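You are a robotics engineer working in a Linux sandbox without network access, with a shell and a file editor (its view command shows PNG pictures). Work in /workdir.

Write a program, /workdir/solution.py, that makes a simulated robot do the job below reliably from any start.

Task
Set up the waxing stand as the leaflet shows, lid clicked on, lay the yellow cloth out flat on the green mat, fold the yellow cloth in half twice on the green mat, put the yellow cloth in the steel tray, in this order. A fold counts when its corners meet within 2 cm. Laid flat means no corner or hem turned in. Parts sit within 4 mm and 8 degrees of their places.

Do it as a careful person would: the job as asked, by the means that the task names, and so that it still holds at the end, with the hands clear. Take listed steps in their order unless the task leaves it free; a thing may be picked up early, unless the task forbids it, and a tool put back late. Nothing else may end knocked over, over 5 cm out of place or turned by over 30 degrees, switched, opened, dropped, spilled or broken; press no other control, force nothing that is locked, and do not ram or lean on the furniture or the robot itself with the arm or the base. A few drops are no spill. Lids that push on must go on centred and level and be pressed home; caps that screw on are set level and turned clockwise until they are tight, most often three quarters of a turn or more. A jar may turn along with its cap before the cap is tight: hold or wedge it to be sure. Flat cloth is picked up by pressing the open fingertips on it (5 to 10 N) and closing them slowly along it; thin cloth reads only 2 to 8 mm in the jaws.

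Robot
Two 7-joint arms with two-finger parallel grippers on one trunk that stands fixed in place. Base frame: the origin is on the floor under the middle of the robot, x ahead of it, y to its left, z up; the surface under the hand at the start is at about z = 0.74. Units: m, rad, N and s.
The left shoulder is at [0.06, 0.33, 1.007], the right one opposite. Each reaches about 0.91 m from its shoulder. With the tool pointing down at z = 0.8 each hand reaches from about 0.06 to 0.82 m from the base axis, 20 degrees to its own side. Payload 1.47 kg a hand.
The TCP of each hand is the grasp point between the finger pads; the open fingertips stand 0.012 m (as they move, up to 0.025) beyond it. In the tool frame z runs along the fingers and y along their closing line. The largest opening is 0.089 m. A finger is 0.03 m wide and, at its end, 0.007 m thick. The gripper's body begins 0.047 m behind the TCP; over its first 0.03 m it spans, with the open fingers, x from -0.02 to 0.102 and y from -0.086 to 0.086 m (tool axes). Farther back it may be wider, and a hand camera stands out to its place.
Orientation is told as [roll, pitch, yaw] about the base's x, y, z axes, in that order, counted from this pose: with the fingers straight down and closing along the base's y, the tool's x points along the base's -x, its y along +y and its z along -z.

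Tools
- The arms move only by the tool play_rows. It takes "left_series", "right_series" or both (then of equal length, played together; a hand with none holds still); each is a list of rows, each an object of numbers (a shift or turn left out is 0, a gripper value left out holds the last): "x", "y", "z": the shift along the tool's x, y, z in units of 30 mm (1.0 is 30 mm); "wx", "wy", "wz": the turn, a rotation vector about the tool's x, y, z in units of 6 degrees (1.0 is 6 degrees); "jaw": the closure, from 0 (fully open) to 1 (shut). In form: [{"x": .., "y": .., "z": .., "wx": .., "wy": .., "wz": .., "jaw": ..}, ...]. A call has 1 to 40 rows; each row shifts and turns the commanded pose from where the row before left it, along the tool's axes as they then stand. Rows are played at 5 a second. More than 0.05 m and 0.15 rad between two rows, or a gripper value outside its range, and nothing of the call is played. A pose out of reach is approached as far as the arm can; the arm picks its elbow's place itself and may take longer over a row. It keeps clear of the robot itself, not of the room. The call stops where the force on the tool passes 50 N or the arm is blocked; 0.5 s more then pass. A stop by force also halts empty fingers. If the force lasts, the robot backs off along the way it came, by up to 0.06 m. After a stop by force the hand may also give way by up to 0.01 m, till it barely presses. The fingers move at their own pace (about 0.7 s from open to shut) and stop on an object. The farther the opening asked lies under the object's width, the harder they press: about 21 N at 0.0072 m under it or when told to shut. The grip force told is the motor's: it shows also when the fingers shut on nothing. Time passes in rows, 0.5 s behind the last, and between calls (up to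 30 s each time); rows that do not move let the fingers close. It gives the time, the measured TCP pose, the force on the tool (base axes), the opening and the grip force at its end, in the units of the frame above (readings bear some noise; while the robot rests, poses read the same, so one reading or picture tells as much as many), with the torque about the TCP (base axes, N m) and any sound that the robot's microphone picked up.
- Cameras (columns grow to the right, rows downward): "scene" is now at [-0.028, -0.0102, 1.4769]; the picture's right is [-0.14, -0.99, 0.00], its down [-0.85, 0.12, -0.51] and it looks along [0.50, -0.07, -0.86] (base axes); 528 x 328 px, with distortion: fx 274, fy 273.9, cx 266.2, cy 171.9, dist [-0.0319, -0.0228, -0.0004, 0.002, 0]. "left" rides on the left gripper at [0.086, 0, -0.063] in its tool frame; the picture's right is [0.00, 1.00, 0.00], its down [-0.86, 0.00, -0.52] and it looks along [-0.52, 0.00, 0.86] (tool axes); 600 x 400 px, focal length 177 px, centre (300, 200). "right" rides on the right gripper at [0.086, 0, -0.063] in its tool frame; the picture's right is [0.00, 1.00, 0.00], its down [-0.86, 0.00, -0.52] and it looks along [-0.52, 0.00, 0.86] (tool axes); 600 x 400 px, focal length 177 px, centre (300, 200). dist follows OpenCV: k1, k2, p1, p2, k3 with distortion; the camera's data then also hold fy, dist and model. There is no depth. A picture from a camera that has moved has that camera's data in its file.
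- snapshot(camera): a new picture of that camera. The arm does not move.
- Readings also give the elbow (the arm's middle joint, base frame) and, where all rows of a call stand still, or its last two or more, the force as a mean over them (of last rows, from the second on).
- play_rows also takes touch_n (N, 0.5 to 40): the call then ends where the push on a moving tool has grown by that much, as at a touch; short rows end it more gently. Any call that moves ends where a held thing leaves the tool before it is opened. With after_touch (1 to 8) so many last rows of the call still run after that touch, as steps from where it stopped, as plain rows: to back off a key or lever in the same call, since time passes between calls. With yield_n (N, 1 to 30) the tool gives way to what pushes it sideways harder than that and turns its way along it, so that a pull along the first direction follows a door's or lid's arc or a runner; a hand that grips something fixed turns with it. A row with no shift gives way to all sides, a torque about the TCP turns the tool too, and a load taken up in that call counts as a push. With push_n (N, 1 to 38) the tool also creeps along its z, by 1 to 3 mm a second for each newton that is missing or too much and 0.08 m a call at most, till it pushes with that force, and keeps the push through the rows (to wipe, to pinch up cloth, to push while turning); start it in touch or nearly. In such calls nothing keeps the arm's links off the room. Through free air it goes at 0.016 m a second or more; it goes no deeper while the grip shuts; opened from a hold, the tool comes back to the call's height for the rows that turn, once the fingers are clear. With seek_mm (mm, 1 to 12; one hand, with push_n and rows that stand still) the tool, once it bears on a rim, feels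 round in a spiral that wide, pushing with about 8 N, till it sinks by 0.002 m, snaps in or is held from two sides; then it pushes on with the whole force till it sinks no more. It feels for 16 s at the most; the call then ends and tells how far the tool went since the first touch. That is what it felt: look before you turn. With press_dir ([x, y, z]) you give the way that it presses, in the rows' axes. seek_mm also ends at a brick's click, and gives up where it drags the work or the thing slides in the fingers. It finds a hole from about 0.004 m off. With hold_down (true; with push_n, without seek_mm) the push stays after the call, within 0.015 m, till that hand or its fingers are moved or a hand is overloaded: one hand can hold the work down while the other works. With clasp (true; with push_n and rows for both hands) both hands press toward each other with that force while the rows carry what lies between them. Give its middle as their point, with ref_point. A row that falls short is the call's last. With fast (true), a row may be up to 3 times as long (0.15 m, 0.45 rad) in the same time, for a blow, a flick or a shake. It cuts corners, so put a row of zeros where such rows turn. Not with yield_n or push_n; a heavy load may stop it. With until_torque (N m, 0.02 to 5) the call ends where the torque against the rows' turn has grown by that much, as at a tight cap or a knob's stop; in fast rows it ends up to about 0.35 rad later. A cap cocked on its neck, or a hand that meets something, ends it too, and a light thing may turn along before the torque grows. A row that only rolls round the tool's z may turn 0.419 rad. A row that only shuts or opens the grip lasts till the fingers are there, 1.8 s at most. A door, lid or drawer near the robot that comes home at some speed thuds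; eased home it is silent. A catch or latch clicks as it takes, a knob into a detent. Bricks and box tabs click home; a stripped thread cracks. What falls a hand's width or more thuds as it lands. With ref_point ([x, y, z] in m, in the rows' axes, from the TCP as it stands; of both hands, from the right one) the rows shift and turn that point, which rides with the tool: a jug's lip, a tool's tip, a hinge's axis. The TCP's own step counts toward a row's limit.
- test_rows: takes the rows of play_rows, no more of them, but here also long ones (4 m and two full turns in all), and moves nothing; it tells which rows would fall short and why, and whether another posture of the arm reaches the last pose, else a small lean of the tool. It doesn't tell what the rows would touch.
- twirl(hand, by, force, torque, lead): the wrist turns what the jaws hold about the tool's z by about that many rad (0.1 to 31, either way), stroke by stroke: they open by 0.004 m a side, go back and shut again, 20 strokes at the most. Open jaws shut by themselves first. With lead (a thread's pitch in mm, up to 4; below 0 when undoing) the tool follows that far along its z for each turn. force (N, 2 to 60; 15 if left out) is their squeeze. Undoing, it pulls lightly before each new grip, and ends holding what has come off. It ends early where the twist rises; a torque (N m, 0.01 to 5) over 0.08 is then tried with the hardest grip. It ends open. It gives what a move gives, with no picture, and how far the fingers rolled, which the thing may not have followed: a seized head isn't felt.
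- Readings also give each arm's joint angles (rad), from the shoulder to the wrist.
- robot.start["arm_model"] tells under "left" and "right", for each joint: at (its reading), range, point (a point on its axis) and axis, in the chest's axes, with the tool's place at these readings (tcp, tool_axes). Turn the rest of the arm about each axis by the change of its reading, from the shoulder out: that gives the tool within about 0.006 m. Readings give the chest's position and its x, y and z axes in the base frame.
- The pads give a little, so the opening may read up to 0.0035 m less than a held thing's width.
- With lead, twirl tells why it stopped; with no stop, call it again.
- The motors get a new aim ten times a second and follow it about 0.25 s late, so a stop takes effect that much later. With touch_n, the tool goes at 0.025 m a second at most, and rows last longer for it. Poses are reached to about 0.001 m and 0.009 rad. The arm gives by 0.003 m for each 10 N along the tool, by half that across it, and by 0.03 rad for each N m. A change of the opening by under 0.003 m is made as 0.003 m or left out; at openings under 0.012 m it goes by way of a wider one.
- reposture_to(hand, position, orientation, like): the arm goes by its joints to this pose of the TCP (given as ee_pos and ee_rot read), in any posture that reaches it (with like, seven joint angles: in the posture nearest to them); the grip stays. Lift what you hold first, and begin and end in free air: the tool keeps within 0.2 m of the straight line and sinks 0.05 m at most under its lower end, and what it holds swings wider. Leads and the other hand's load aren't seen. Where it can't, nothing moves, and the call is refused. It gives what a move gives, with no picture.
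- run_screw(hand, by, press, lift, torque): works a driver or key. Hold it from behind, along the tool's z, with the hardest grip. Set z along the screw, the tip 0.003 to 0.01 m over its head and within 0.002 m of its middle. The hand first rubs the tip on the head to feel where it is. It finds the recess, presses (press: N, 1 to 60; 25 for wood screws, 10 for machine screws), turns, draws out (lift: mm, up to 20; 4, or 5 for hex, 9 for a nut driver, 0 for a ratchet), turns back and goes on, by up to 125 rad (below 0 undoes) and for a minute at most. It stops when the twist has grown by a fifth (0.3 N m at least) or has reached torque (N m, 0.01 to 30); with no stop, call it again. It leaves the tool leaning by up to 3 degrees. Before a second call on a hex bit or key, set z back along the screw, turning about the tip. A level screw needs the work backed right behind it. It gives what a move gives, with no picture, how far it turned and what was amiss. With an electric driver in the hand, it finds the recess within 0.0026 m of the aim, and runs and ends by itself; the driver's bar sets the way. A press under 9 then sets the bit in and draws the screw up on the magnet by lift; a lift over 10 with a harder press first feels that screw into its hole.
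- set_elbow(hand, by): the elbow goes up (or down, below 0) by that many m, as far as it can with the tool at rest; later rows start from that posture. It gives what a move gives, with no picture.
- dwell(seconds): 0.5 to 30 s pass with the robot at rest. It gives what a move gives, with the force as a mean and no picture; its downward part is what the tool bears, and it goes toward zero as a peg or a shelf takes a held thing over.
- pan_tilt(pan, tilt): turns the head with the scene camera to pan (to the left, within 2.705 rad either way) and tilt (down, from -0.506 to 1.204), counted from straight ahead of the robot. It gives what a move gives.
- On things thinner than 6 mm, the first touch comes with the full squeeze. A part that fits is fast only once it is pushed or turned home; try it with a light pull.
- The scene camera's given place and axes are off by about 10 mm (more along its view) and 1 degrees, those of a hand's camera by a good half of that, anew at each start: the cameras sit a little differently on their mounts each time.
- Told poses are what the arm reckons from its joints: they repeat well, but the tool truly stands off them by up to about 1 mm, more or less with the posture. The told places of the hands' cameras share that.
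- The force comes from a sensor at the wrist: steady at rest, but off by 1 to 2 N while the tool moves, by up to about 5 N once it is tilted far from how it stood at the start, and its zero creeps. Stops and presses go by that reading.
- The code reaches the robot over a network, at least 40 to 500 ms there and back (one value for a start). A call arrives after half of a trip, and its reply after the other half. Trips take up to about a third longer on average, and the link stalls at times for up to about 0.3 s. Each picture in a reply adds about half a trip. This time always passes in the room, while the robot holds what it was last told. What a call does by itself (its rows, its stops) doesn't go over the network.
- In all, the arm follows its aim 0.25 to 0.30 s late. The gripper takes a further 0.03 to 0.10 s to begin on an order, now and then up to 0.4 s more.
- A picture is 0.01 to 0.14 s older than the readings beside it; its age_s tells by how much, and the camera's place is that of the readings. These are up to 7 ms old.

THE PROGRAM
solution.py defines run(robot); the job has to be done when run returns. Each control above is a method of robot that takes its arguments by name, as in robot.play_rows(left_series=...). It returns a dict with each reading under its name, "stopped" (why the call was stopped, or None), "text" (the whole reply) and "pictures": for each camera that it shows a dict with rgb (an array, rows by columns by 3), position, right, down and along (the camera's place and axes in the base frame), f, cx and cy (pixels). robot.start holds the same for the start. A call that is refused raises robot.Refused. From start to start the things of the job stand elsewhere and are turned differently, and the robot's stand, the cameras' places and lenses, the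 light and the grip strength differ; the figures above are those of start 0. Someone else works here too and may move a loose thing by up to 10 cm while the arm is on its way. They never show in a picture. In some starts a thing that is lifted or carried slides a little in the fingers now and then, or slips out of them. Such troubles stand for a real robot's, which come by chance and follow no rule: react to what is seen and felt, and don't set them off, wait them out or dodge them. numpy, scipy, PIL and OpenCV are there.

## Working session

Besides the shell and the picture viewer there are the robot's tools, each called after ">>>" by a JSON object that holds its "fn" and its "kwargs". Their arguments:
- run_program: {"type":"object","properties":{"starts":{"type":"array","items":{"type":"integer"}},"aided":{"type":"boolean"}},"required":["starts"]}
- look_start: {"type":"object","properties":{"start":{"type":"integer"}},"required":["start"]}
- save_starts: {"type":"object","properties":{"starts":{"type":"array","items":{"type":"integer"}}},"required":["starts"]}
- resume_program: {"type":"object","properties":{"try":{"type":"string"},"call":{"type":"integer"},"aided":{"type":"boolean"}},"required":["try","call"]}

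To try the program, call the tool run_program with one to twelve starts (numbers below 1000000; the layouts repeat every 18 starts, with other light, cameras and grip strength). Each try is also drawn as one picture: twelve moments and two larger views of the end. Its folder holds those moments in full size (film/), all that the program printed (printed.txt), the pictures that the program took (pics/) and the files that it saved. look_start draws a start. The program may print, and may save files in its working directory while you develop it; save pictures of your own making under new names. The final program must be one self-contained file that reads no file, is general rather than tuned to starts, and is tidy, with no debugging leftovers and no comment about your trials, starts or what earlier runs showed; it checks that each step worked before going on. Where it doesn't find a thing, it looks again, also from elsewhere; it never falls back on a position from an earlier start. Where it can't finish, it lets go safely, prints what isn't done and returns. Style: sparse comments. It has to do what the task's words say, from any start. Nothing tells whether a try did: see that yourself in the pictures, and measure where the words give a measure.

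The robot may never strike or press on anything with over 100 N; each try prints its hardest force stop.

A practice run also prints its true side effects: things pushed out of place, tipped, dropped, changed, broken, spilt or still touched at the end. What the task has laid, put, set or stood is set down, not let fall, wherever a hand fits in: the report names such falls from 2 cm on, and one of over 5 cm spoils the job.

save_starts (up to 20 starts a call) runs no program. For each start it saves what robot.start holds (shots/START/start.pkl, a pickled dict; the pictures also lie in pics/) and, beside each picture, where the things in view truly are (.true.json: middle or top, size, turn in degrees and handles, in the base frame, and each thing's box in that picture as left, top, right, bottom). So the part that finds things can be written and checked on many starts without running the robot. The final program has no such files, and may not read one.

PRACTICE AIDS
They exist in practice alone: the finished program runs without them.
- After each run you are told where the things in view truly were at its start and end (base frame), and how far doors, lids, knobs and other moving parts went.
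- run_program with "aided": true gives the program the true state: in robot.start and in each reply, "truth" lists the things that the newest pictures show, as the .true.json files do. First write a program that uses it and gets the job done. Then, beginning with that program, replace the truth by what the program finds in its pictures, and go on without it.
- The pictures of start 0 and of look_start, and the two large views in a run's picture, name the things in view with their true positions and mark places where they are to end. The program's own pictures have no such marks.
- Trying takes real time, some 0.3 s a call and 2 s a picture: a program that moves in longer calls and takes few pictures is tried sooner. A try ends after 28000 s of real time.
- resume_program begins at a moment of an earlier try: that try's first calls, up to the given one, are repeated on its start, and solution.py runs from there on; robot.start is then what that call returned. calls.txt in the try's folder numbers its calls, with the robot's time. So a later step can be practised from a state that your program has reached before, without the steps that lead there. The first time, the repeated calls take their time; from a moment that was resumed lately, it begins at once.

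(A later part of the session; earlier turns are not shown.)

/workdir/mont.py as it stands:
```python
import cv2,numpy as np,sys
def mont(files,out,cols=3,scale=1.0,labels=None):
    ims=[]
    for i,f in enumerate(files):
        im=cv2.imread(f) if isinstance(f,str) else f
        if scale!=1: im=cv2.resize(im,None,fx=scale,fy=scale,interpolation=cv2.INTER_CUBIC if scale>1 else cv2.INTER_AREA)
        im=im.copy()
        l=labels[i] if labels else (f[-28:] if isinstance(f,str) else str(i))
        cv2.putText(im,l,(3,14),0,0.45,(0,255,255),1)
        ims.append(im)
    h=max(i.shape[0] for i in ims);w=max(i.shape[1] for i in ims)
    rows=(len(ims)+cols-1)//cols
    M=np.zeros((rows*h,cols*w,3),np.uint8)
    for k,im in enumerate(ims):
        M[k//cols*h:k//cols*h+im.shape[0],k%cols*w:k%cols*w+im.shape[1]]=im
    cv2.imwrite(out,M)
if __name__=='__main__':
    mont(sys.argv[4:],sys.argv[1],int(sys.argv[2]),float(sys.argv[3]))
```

>>> {"fn": "run_program", "kwargs": {"starts": [0,1,2,3,5,8,9,10,11,13,15,17], "aided": true}}

```text
start 0: the program ran to its end; ended at 461 s after 221 calls; force stops 0; side effects: none; picture: runs/111_start0/film.png
truly, at the start (base frame, m): wax pot middle [0.537, 0.386, 0.769], turned -16.0 degrees; felt dauber middle [0.383, 0.382, 0.777], turned -5.0 degrees; billet rest middle [0.43, 0.245, 0.767], turned 23.0 degrees; billet rest middle [0.6, 0.287, 0.767], turned -104.0 degrees; sample billet middle [0.55, 0.465, 0.752], turned 175.0 degrees; pot lid middle [0.51, 0.237, 0.748], turned -161.0 degrees; yellow cloth middle [0.429, -0.445, 0.763], its own corners [[0.423, -0.402, 0.745], [0.339, -0.497, 0.774], [0.42, -0.467, 0.774], [0.565, -0.412, 0.741]], 28% lying open; green mat top [0.435, -0.055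, 0.743], turned -90.0 degrees; wax tray top [0.403, -0.431, 0.744], turned -117.0 degrees; steel tray middle [0.403, -0.431, 0.752], turned -117.0 degrees; leaflet middle [0.789, 0.153, 0.873], turned -90.0 degrees
truly, at the end (base frame, m): wax pot middle [0.537, 0.386, 0.769], turned -16.0 degrees; felt dauber middle [0.383, 0.382, 0.777], turned -5.0 degrees; billet rest middle [0.43, 0.245, 0.767], turned 23.0 degrees; billet rest middle [0.6, 0.287, 0.767], turned -104.0 degrees; sample billet middle [0.55, 0.465, 0.752], turned 175.0 degrees; pot lid middle [0.51, 0.237, 0.748], turned -161.0 degrees; yellow cloth middle [0.472, -0.076, 0.746], its own corners [[0.568, 0.091, 0.746], [0.31, 0.065, 0.744], [0.341, -0.248, 0.744], [0.591, -0.219, 0.744]], 83% lying open; green mat top [0.435, -0.055, 0.743], turned -90.0 degrees; wax tray top [0.403, -0.431, 0.744], turned -117.0 degrees; steel tray middle [0.403, -0.431, 0.752], turned -117.0 degrees; leaflet middle [0.789, 0.153, 0.873], turned -90.0 degrees

start 1: the program ran to its end; ended at 429 s after 176 calls; force stops 0; side effects: none; picture: runs/111_start1/film.png
truly, at the start (base frame, m): wax pot middle [0.611, 0.297, 0.769], turned 100.0 degrees; felt dauber middle [0.787, 0.364, 0.777], turned -57.0 degrees; billet rest middle [0.67, 0.366, 0.767], turned 3.0 degrees; billet rest middle [0.548, 0.354, 0.767], turned 21.0 degrees; sample billet middle [0.752, 0.532, 0.752], turned 158.0 degrees; pot lid middle [0.632, 0.469, 0.748], turned 85.0 degrees; yellow cloth middle [0.579, -0.31, 0.763], its own corners [[0.543, -0.287, 0.745], [0.561, -0.412, 0.774], [0.59, -0.331, 0.774], [0.642, -0.185, 0.741]], 28% lying open; green mat top [0.585, 0.045, 0.743], turned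 -90.0 degrees; steel tray middle [0.551, -0.322, 0.752], turned -67.0 degrees
truly, at the end (base frame, m): wax pot middle [0.611, 0.297, 0.769], turned 100.0 degrees; felt dauber middle [0.787, 0.364, 0.777], turned -57.0 degrees; billet rest middle [0.67, 0.366, 0.767], turned 3.0 degrees; billet rest middle [0.548, 0.354, 0.767], turned 21.0 degrees; sample billet middle [0.752, 0.532, 0.752], turned 158.0 degrees; pot lid middle [0.632, 0.469, 0.748], turned 85.0 degrees; yellow cloth middle [0.529, 0.05, 0.746], its own corners [[0.696, -0.089, 0.744], [0.651, 0.224, 0.745], [0.417, 0.197, 0.744], [0.409, -0.117, 0.744]], 84% lying open; green mat top [0.585, 0.045, 0.743], turned -90.0 degrees; wax tray top [0.551, -0.322, 0.744], turned -67.0 degrees; steel tray middle [0.551, -0.322, 0.752], turned -67.0 degrees; leaflet middle [0.961, 0.299, 0.873], turned -91.0 degrees

start 2: the program ran to its end; ended at 329 s after 175 calls; force stops 0; side effects: none; picture: runs/111_start2/film.png
truly, at the start (base frame, m): wax pot middle [0.701, 0.365, 0.769], turned 83.0 degrees; felt dauber middle [0.529, 0.352, 0.777], turned 49.0 degrees; billet rest middle [0.607, 0.37, 0.767], turned 159.0 degrees; billet rest middle [0.496, 0.576, 0.767], turned -34.0 degrees; sample billet middle [0.61, 0.521, 0.752], turned -78.0 degrees; pot lid middle [0.716, 0.48, 0.748], turned 97.0 degrees; yellow cloth middle [0.589, -0.305, 0.763], its own corners [[0.555, -0.279, 0.745], [0.562, -0.406, 0.774], [0.598, -0.327, 0.775], [0.662, -0.186, 0.741]], 28% lying open; green mat top [0.535, 0.045, 0.743], turned -90.0 degrees; steel tray middle [0.56, -0.314, 0.752], turned -72.0 degrees
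truly, at the end (base frame, m): wax pot middle [0.701, 0.365, 0.769], turned 83.0 degrees; felt dauber middle [0.529, 0.352, 0.777], turned 49.0 degrees; billet rest middle [0.607, 0.37, 0.767], turned 159.0 degrees; billet rest middle [0.496, 0.576, 0.767], turned -34.0 degrees; sample billet middle [0.61, 0.521, 0.752], turned -78.0 degrees; pot lid middle [0.716, 0.48, 0.748], turned 97.0 degrees; yellow cloth middle [0.495, 0.026, 0.746], its own corners [[0.619, -0.15, 0.744], [0.653, 0.164, 0.744], [0.406, 0.197, 0.744], [0.423, -0.109, 0.746]], 77% lying open; green mat top [0.535, 0.045, 0.743], turned -90.0 degrees; wax tray top [0.56, -0.314, 0.744], turned -72.0 degrees; steel tray middle [0.56, -0.314, 0.752], turned -72.0 degrees; leaflet middle [0.874, 0.447, 0.873], turned -88.0 degrees

start 3: the program ran to its end; ended at 406 s after 173 calls; force stops 0; side effects: none; picture: runs/111_start3/film.png
truly, at the start (base frame, m): wax pot middle [0.668, 0.324, 0.769], turned -151.0 degrees; felt dauber middle [0.482, 0.424, 0.777], turned -149.0 degrees; billet rest middle [0.518, 0.512, 0.767], turned -102.0 degrees; billet rest middle [0.57, 0.411, 0.767], turned -175.0 degrees; sample billet middle [0.655, 0.567, 0.752], turned -101.0 degrees; pot lid middle [0.642, 0.42, 0.748], turned -179.0 degrees; yellow cloth middle [0.484, -0.259, 0.763], its own corners [[0.457, -0.226, 0.745], [0.436, -0.351, 0.774], [0.489, -0.282, 0.774], [0.582, -0.158, 0.741]], 28% lying open; green mat top [0.485, 0.095, 0.743], turned -90.0 degrees; wax tray top [0.454, -0.261, 0.744], turned -84.0 degrees; steel tray middle [0.454, -0.261, 0.752], turned -84.0 degrees; leaflet middle [0.832, 0.356, 0.873], turned -86.0 degrees
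truly, at the end (base frame, m): wax pot middle [0.668, 0.324, 0.769], turned -151.0 degrees; felt dauber middle [0.482, 0.424, 0.777], turned -149.0 degrees; billet rest middle [0.518, 0.512, 0.767], turned -102.0 degrees; billet rest middle [0.57, 0.411, 0.767], turned -175.0 degrees; sample billet middle [0.655, 0.567, 0.752], turned -101.0 degrees; pot lid middle [0.642, 0.42, 0.748], turned -179.0 degrees; yellow cloth middle [0.532, 0.076, 0.746], its own corners [[0.606, -0.011, 0.752], [0.394, -0.007, 0.744], [0.388, 0.223, 0.744], [0.594, 0.219, 0.745]], 70% lying open; green mat top [0.485, 0.095, 0.743], turned -90.0 degrees; wax tray top [0.455, -0.261, 0.744], turned -84.0 degrees; steel tray middle [0.455, -0.261, 0.752], turned -84.0 degrees; leaflet middle [0.832, 0.356, 0.873], turned -86.0 degrees

start 5: the program ran to its end; ended at 350 s after 165 calls; force stops 0; side effects: none; picture: runs/111_start5/film.png
truly, at the start (base frame, m): wax pot middle [0.645, 0.593, 0.769], turned 171.0 degrees; felt dauber middle [0.558, 0.319, 0.777], turned 96.0 degrees; billet rest middle [0.49, 0.291, 0.767], turned -19.0 degrees; billet rest middle [0.683, 0.303, 0.767], turned 90.0 degrees; sample billet middle [0.665, 0.46, 0.752], turned 140.0 degrees; pot lid middle [0.53, 0.524, 0.748], turned 108.0 degrees; yellow cloth middle [0.611, -0.279, 0.763], its own corners [[0.587, -0.243, 0.745], [0.553, -0.365, 0.774], [0.613, -0.302, 0.774], [0.719, -0.189, 0.741]], 28% lying open; green mat top [0.535, 0.045, 0.743], turned -90.0 degrees; wax tray top [0.581, -0.278, 0.744], turned -90.0 degrees; steel tray middle [0.581, -0.278, 0.752], turned -90.0 degrees
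truly, at the end (base frame, m): wax pot middle [0.645, 0.593, 0.769], turned 171.0 degrees; felt dauber middle [0.558, 0.319, 0.777], turned 96.0 degrees; billet rest middle [0.49, 0.291, 0.767], turned -19.0 degrees; billet rest middle [0.683, 0.303, 0.767], turned 90.0 degrees; sample billet middle [0.665, 0.46, 0.752], turned 140.0 degrees; pot lid middle [0.53, 0.524, 0.748], turned 108.0 degrees; yellow cloth middle [0.484, 0.029, 0.746], its own corners [[0.624, -0.138, 0.744], [0.636, 0.179, 0.744], [0.377, 0.193, 0.744], [0.357, -0.103, 0.744]], 83% lying open; green mat top [0.535, 0.045, 0.743], turned -90.0 degrees; wax tray top [0.581, -0.278, 0.744], turned -90.0 degrees; steel tray middle [0.581, -0.278, 0.752], turned -90.0 degrees; leaflet middle [0.892, 0.435, 0.873], turned -91.0 degrees

start 8: the program ran to its end; ended at 455 s after 216 calls; force stops 0; side effects: none; picture: runs/111_start8/film.png
truly, at the start (base frame, m): wax pot middle [0.471, 0.232, 0.769], turned -89.0 degrees; felt dauber middle [0.387, 0.569, 0.777], turned -8.0 degrees; billet rest middle [0.611, 0.266, 0.767], turned -148.0 degrees; billet rest middle [0.477, 0.403, 0.767], turned 87.0 degrees; sample billet middle [0.57, 0.505, 0.752], turned 125.0 degrees; pot lid middle [0.507, 0.325, 0.748], turned -149.0 degrees; yellow cloth middle [0.564, -0.359, 0.763], its own corners [[0.53, -0.333, 0.745], [0.536, -0.46, 0.774], [0.573, -0.382, 0.775], [0.639, -0.241, 0.741]], 28% lying open; green mat top [0.485, -0.005, 0.743], turned -90.0 degrees; wax tray top [0.535, -0.368, 0.744], turned -72.0 degrees; steel tray middle [0.535, -0.368, 0.752], turned -72.0 degrees
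truly, at the end (base frame, m): wax pot middle [0.471, 0.232, 0.769], turned -89.0 degrees; felt dauber middle [0.387, 0.569, 0.777], turned -8.0 degrees; billet rest middle [0.611, 0.266, 0.767], turned -148.0 degrees; billet rest middle [0.477, 0.403, 0.767], turned 87.0 degrees; sample billet middle [0.57, 0.505, 0.752], turned 125.0 degrees; pot lid middle [0.507, 0.325, 0.748], turned -149.0 degrees; yellow cloth middle [0.455, -0.013, 0.747], its own corners [[0.606, -0.167, 0.746], [0.318, -0.161, 0.754], [0.35, 0.138, 0.746], [0.595, 0.15, 0.744]], 82% lying open; green mat top [0.485, -0.005, 0.743], turned -90.0 degrees; wax tray top [0.535, -0.368, 0.744], turned -72.0 degrees; steel tray middle [0.535, -0.368, 0.752], turned -72.0 degrees; leaflet middle [0.845, 0.336, 0.873], turned -94.0 degrees

start 9: the program ran to its end; ended at 375 s after 197 calls; force stops 0; side effects: none; picture: runs/111_start9/film.png
truly, at the start (base frame, m): wax pot middle [0.485, 0.148, 0.769], turned -152.0 degrees; felt dauber middle [0.293, 0.392, 0.777], turned 164.0 degrees; billet rest middle [0.426, 0.244, 0.767], turned 126.0 degrees; billet rest middle [0.558, 0.216, 0.767], turned 167.0 degrees; sample billet middle [0.392, 0.393, 0.752], turned 78.0 degrees; pot lid middle [0.371, 0.15, 0.748], turned 165.0 degrees; yellow cloth middle [0.448, -0.466, 0.763], its own corners [[0.429, -0.427, 0.745], [0.38, -0.544, 0.774], [0.447, -0.49, 0.774], [0.566, -0.39, 0.741]], 28% lying open; green mat top [0.385, -0.105, 0.743], turned -90.0 degrees; leaflet middle [0.729, 0.172, 0.873], turned -80.0 degrees; steel tray middle [0.418, -0.461, 0.752], turned -98.0 degrees
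truly, at the end (base frame, m): wax pot middle [0.485, 0.148, 0.769], turned -152.0 degrees; felt dauber middle [0.293, 0.392, 0.777], turned 164.0 degrees; billet rest middle [0.426, 0.244, 0.767], turned 126.0 degrees; billet rest middle [0.558, 0.216, 0.767], turned 167.0 degrees; sample billet middle [0.392, 0.393, 0.752], turned 78.0 degrees; pot lid middle [0.371, 0.15, 0.748], turned 165.0 degrees; yellow cloth middle [0.428, -0.113, 0.746], its own corners [[0.506, 0.041, 0.744], [0.276, 0.042, 0.744], [0.283, -0.265, 0.744], [0.559, -0.27, 0.744]], 86% lying open; green mat top [0.385, -0.105, 0.743], turned -90.0 degrees; wax tray top [0.418, -0.461, 0.744], turned -98.0 degrees; steel tray middle [0.418, -0.461, 0.752], turned -98.0 degrees; leaflet middle [0.729, 0.172, 0.873], turned -80.0 degrees

start 10: the program ran to its end; ended at 324 s after 157 calls; force stops 0; side effects: none; picture: runs/111_start10/film.png
truly, at the start (base frame, m): wax pot middle [0.689, 0.415, 0.769], turned -100.0 degrees; felt dauber middle [0.52, 0.531, 0.777], turned 131.0 degrees; billet rest middle [0.529, 0.301, 0.767], turned -112.0 degrees; billet rest middle [0.659, 0.318, 0.767], turned -106.0 degrees; sample billet middle [0.657, 0.25, 0.752], turned 3.0 degrees; pot lid middle [0.588, 0.406, 0.748], turned 67.0 degrees; yellow cloth middle [0.496, -0.368, 0.763], its own corners [[0.472, -0.333, 0.745], [0.438, -0.454, 0.774], [0.498, -0.392, 0.774], [0.604, -0.28, 0.741]], 28% lying open; green mat top [0.535, -0.005, 0.743], turned -90.0 degrees; steel tray middle [0.466, -0.368, 0.752], turned -91.0 degrees
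truly, at the end (base frame, m): wax pot middle [0.689, 0.415, 0.769], turned -100.0 degrees; felt dauber middle [0.52, 0.531, 0.777], turned 131.0 degrees; billet rest middle [0.529, 0.301, 0.767], turned -112.0 degrees; billet rest middle [0.659, 0.318, 0.767], turned -106.0 degrees; sample billet middle [0.657, 0.25, 0.752], turned 3.0 degrees; pot lid middle [0.588, 0.406, 0.748], turned 67.0 degrees; yellow cloth middle [0.478, -0.004, 0.746], its own corners [[0.634, -0.149, 0.744], [0.597, 0.166, 0.744], [0.385, 0.147, 0.745], [0.446, -0.159, 0.745]], 75% lying open; green mat top [0.535, -0.005, 0.743], turned -90.0 degrees; wax tray top [0.466, -0.368, 0.744], turned -91.0 degrees; steel tray middle [0.466, -0.368, 0.752], turned -91.0 degrees; leaflet middle [0.901, 0.297, 0.873], turned -87.0 degrees

start 11: the program ran to its end; ended at 430 s after 183 calls; force stops 0; side effects: none; picture: runs/111_start11/film.png
truly, at the start (base frame, m): wax pot middle [0.614, 0.203, 0.769], turned -5.0 degrees; felt dauber middle [0.618, 0.379, 0.777], turned 164.0 degrees; billet rest middle [0.637, 0.287, 0.767], turned -31.0 degrees; billet rest middle [0.711, 0.268, 0.767], turned 129.0 degrees; sample billet middle [0.748, 0.431, 0.752], turned -36.0 degrees; pot lid middle [0.711, 0.193, 0.748], turned 0.0 degrees; yellow cloth middle [0.639, -0.41, 0.763], its own corners [[0.602, -0.388, 0.745], [0.623, -0.513, 0.774], [0.651, -0.431, 0.774], [0.699, -0.283, 0.741]], 28% lying open; green mat top [0.585, -0.055, 0.743], turned -90.0 degrees; steel tray middle [0.612, -0.422, 0.752], turned -66.0 degrees
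truly, at the end (base frame, m): wax pot middle [0.614, 0.203, 0.769], turned -5.0 degrees; felt dauber middle [0.618, 0.379, 0.777], turned 164.0 degrees; billet rest middle [0.637, 0.287, 0.767], turned -31.0 degrees; billet rest middle [0.711, 0.268, 0.767], turned 129.0 degrees; sample billet middle [0.748, 0.431, 0.752], turned -36.0 degrees; pot lid middle [0.711, 0.193, 0.748], turned 0.0 degrees; yellow cloth middle [0.534, -0.061, 0.747], its own corners [[0.684, -0.216, 0.744], [0.675, 0.101, 0.744], [0.419, 0.094, 0.744], [0.412, -0.222, 0.744]], 86% lying open; green mat top [0.585, -0.055, 0.743], turned -90.0 degrees; wax tray top [0.612, -0.422, 0.744], turned -66.0 degrees; steel tray middle [0.612, -0.422, 0.752], turned -66.0 degrees; leaflet middle [0.943, 0.22, 0.873], turned -92.0 degrees

start 13: the program ran to its end; ended at 343 s after 147 calls; force stops 0; side effects: none; picture: runs/111_start13/film.png
truly, at the start (base frame, m): wax pot middle [0.39, 0.065, 0.769], turned 144.0 degrees; felt dauber middle [0.352, 0.239, 0.777], turned 171.0 degrees; billet rest middle [0.474, 0.129, 0.767], turned 16.0 degrees; billet rest middle [0.513, 0.044, 0.767], turned 92.0 degrees; sample billet middle [0.462, 0.292, 0.752], turned -26.0 degrees; pot lid middle [0.39, 0.167, 0.748], turned 93.0 degrees; yellow cloth middle [0.413, -0.595, 0.763], its own corners [[0.402, -0.554, 0.745], [0.33, -0.658, 0.774], [0.407, -0.618, 0.774], [0.544, -0.546, 0.741]], 28% lying open; green mat top [0.385, -0.205, 0.743], turned -90.0 degrees; wax tray top [0.385, -0.585, 0.744], turned -110.0 degrees; steel tray middle [0.385, -0.585, 0.752], turned -110.0 degrees; leaflet middle [0.706, 0.082, 0.873], turned -84.0 degrees
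truly, at the end (base frame, m): wax pot middle [0.39, 0.065, 0.769], turned 144.0 degrees; felt dauber middle [0.352, 0.239, 0.777], turned 171.0 degrees; billet rest middle [0.474, 0.129, 0.767], turned 16.0 degrees; billet rest middle [0.513, 0.044, 0.767], turned 92.0 degrees; sample billet middle [0.462, 0.292, 0.752], turned -26.0 degrees; pot lid middle [0.39, 0.167, 0.748], turned 93.0 degrees; yellow cloth middle [0.388, -0.239, 0.753], its own corners [[0.398, -0.115, 0.744], [0.533, -0.29, 0.747], [0.317, -0.415, 0.753], [0.347, -0.213, 0.744]], 47% lying open; green mat top [0.385, -0.205, 0.743], turned -90.0 degrees; wax tray top [0.385, -0.585, 0.744], turned -110.0 degrees; steel tray middle [0.385, -0.585, 0.752], turned -110.0 degrees; leaflet middle [0.706, 0.082, 0.873], turned -84.0 degrees

start 15: the program ran to its end; ended at 351 s after 165 calls; force stops 0; side effects: none; picture: runs/111_start15/film.png
truly, at the start (base frame, m): wax pot middle [0.618, 0.297, 0.769], turned -79.0 degrees; felt dauber middle [0.806, 0.278, 0.777], turned -155.0 degrees; billet rest middle [0.751, 0.431, 0.767], turned -137.0 degrees; billet rest middle [0.618, 0.213, 0.767], turned -84.0 degrees; sample billet middle [0.627, 0.474, 0.752], turned 157.0 degrees; pot lid middle [0.714, 0.281, 0.748], turned 77.0 degrees; yellow cloth middle [0.678, -0.36, 0.763], its own corners [[0.659, -0.321, 0.745], [0.608, -0.437, 0.774], [0.676, -0.383, 0.774], [0.797, -0.286, 0.741]], 28% lying open; green mat top [0.635, -0.005, 0.743], turned -90.0 degrees; wax tray top [0.648, -0.355, 0.744], turned -99.0 degrees
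truly, at the end (base frame, m): wax pot middle [0.618, 0.297, 0.769], turned -79.0 degrees; felt dauber middle [0.806, 0.278, 0.777], turned -155.0 degrees; billet rest middle [0.751, 0.431, 0.767], turned -137.0 degrees; billet rest middle [0.618, 0.213, 0.767], turned -84.0 degrees; sample billet middle [0.627, 0.474, 0.752], turned 157.0 degrees; pot lid middle [0.714, 0.281, 0.748], turned 77.0 degrees; yellow cloth middle [0.565, -0.018, 0.746], its own corners [[0.698, -0.187, 0.744], [0.715, 0.128, 0.744], [0.434, 0.139, 0.744], [0.535, -0.153, 0.744]], 79% lying open; green mat top [0.635, -0.005, 0.743], turned -90.0 degrees; wax tray top [0.648, -0.355, 0.744], turned -99.0 degrees; steel tray middle [0.648, -0.355, 0.752], turned -99.0 degrees; leaflet middle [0.982, 0.374, 0.873], turned -94.0 degrees

start 17: the program ran to its end; ended at 403 s after 195 calls; force stops 0; side effects: none; picture: runs/111_start17/film.png
truly, at the start (base frame, m): wax pot middle [0.663, 0.2, 0.769], turned -87.0 degrees; felt dauber middle [0.683, 0.424, 0.777], turned 177.0 degrees; billet rest middle [0.796, 0.21, 0.767], turned 28.0 degrees; billet rest middle [0.88, 0.437, 0.767], turned -88.0 degrees; sample billet middle [0.722, 0.504, 0.752], turned 179.0 degrees; pot lid middle [0.678, 0.349, 0.748], turned 13.0 degrees; yellow cloth middle [0.692, -0.397, 0.763], its own corners [[0.659, -0.37, 0.745], [0.662, -0.496, 0.774], [0.7, -0.42, 0.775], [0.769, -0.28, 0.741]], 28% lying open; green mat top [0.685, -0.055, 0.743], turned -90.0 degrees; wax tray top [0.663, -0.405, 0.744], turned -74.0 degrees
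truly, at the end (base frame, m): wax pot middle [0.663, 0.2, 0.769], turned -87.0 degrees; felt dauber middle [0.683, 0.424, 0.777], turned 177.0 degrees; billet rest middle [0.796, 0.21, 0.767], turned 28.0 degrees; billet rest middle [0.88, 0.437, 0.767], turned -88.0 degrees; sample billet middle [0.722, 0.504, 0.752], turned 179.0 degrees; pot lid middle [0.678, 0.349, 0.748], turned 13.0 degrees; yellow cloth middle [0.631, -0.063, 0.747], its own corners [[0.788, -0.212, 0.744], [0.767, 0.102, 0.744], [0.503, 0.082, 0.748], [0.492, -0.219, 0.744]], 84% lying open; green mat top [0.685, -0.055, 0.743], turned -90.0 degrees; wax tray top [0.663, -0.405, 0.744], turned -74.0 degrees; steel tray middle [0.663, -0.405, 0.752], turned -74.0 degrees
```

```bash
cd /workdir && ./st.sh 111; grep -h PARKED runs/111_start0/log.txt
```

```text
== 111_start0 missed open_up 
  #54 rough 0.27/51 
  #141 rough 0.86/9 spread0 0.95/16 spread1 0.83/34
== 111_start1 
  #88 rough 0.82/20 spread1 0.89/20 spread2 0.87/25 spread3 0.84/24
== 111_start10 
  #69 rough 0.8/14 spread3 0.92/22 spread0 0.81/22 spread1 0.75/24
== 111_start11 
  #90 rough 0.83/12 spread0 0.94/15 spread1 0.86/22 spread2 0.86/26
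== 111_start13 slipped open_up the cloth slipped out of the fingers 
  #67 rough 0.56/34 slipped open_up the hands are in the way of each other 
  #142 rough 0.47/53 missed spread spread1 0.47/53
== 111_start15 
  #67 rough 0.81/15 spread2 0.86/19 spread3 0.85/26 spread0 0.79/29
== 111_start17 
  #93 rough 0.83/16 spread3 0.93/15 spread0 0.82/18 spread1 0.84/26
== 111_start2 
  #70 rough 0.87/8 spread2 0.89/19 spread3 0.86/15 spread0 0.77/32
== 111_start3 slipped open_up the hands are in the way of each other 
  #85 rough 0.34/44 
  #173 rough 0.7/26
== 111_start5 
  #70 rough 0.85/6 spread0 0.93/12 spread1 0.88/23 spread2 0.83/28
== 111_start8 missed open_up 
  #59 rough 0.22/41 
  #146 rough 0.86/12 spread1 0.83/24 spread2 0.82/25
== 111_start9 
  #87 rough 0.86/20 spread2 0.92/22 spread3 0.89/27 spread0 0.86/29
  14.0 #4 PARKED [([-0.07, -0.65, -0.18,  2.33, -0.1 ,  1.45, -0.74]), ([ 0.01, -0.66, -0.23,  2.33, -0.14,  1.45, -0.69])]
```

```bash
cd /workdir && python3 sr.py 5 0.85 111_0:2 111_11:1 111_5:1 111_1:1 111_8:2 111_15:1 111_2:1 111_9:1 111_10:1 111_17:1; for s in 0 3 8 13; do echo == $s; awk '/STAGE rough/{exit} 1' runs/111_start$s/log.txt | grep -v -E "imbal|TRUE|PARK|CHECK|elbow" | sed -E 's/^ *[0-9.]+ //; s/[(),]//g' | cut -c1-110; done
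```

```text
== 0
#12 heap [ 0.3992 -0.4326 -0.474 ] [ 0.5597 -0.4146] [-0.9329 -0.3601] [ 0.5242 -0.4282] 0.0002272037439658980
#16 pinched [[ 0.5267 -0.4291  0.7906] [0.01 0.  ] 0.0021]
#17 lifted [0.0021]
#17 trail -3.62 -4.26
#24 trailed
#26 tip [ 0.4939 -0.0695] [-0.8307 -0.5568] [ 0.5251 -0.851 ] True [88 76]
#31 pinched [[ 0.4625 -0.109   0.769 ] [ 0. -0.] 0.0057]
#32 lifted [0.0021]
#39 hanging 0.34 room 0.138 0.2 [0.2 0.2 0.5 0.8 1.4]
#42 laid
#46 tip [ 0.4939 -0.1037] [-0.8248 -0.5655] [-0.1845  0.9828] False [148 8]
#46 STAGE missed open_up
#54 survey 0.276 True blunt [16. 22. 28.  0.] sides [ 79. 197.  89. 264.]
== 3
#11 heap [ 0.4527 -0.2593  0.1098] [ 0.5817 -0.1613] [-0.6132 -0.7899] [ 0.5584 -0.1913] 0.0035119871846273354
#17 pinched [[ 0.5608 -0.1913  0.7905] [0.   0.01] 0.002]
#18 lifted [0.002]
#18 trail -3.03 -4.21
#25 trailed
#27 tip [0.5499 0.0654] [-0.2739 -0.9618] [-0.8376 -0.5463] False [8 8]
#28 trail -4.21 -4.61
#35 trailed
#37 tip [0.5594 0.069 ] [-0.266 -0.964] [-0.8587 -0.5124] False [8 12]
#38 trail -4.61 -3.91
#45 trailed
#47 tip [0.4213 0.0938] [ 0.8116 -0.5842] [-0.1986 -0.9801] False [8 8]
#54 pinched [[0.4427 0.0399 0.7689] [-0.  0.] 0.004]
#55 lifted [0.002]
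#63 hanging 0.338 room 0.142 -0.0 [0.1 0.2 0.4 0.9 1.4]
#69 laid
#73 tip [0.4319 0.0834] [ 0.7491 -0.6625] [0.6319 0.775 ] True [108 112]
#77 pinched [[0.4743 0.0656 0.7693] [-0.    0.01] 0.002]
#78 lifted [0.002]
#78 STAGE slipped open_up the hands are in the way of each other
#85 survey 0.361 True blunt [ 0. 23. 24. 20.] sides [290.  76. 223. 191.]
== 8
#12 heap [ 0.5334 -0.3666  0.3045] [ 0.6374 -0.2436] [-0.4037 -0.9149] [ 0.6221 -0.2783] 0.0020307982244060913
#16 pinched [[ 0.6249 -0.2776  0.7913] [0.01 0.  ] 0.0021]
#17 lifted [0.0021]
#17 trail -2.84 -4.26
#24 trailed
#26 tip [ 0.4421 -0.0113] [ 0.7445 -0.6676] [-0.6585 -0.7526] True [132 76]
#31 pinched [[ 0.4702 -0.0533  0.7688] [ 0.   -0.01] 0.0021]
#32 lifted [0.0021]
#41 hanging 0.351 room 0.15 0.0 [0.0 0.2 0.3 0.6 1.2 2.0]
#47 laid
#51 tip [ 0.4982 -0.0041] [ 0.7052 -0.709 ] [0.9888 0.1492] False [64 8]
#51 STAGE missed open_up
#59 survey 0.224 True blunt [ 0. 11.  0.  0.] sides [190. 116. 210.  33.]
== 13
#11 heap [ 0.384  -0.5848 -0.3572] [ 0.5405 -0.5488] [-0.8814 -0.4724] [ 0.507  -0.5668] -0.000136028131003815
#15 pinched [[ 0.509  -0.5682  0.7904] [0. 0.] 0.002]
#16 lifted [0.002]
#16 trail -3.5 -4.27
#23 trailed
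#25 tip [ 0.4549 -0.2136] [-0.7643 -0.6448] [ 0.625  -0.7806] True [148 96]
#29 pinched [[ 0.4282 -0.2559  0.7698] [ 0.   -0.01] 0.007]
#30 lifted [0.002]
#38 hanging 0.35 room 0.145 -0.2 [-0.0 0.4 0.6 0.8 1.2 2.2]
#41 laid
#46 tip [ 0.4852 -0.2427] [-0.7928 -0.6095] [-0.6162  0.7876] True [148 148]
#50 pinched [[ 0.4403 -0.2621  0.7688] [-0.  0.] 0.0043]
#51 lifted [0.002]
#55 hanging 0.283 room 0.025 -0.2 [0.1 0.3]
#59 laid
#61    >> play_rows ['stopped in row 1 left hand: the held thing left the tool; the commanded pose is now the 
#61 STAGE slipped open_up the cloth slipped out of the fingers
#67 survey 0.58 True blunt [5. 6. 3. 0.] sides [270. 200. 262. 215.]
```

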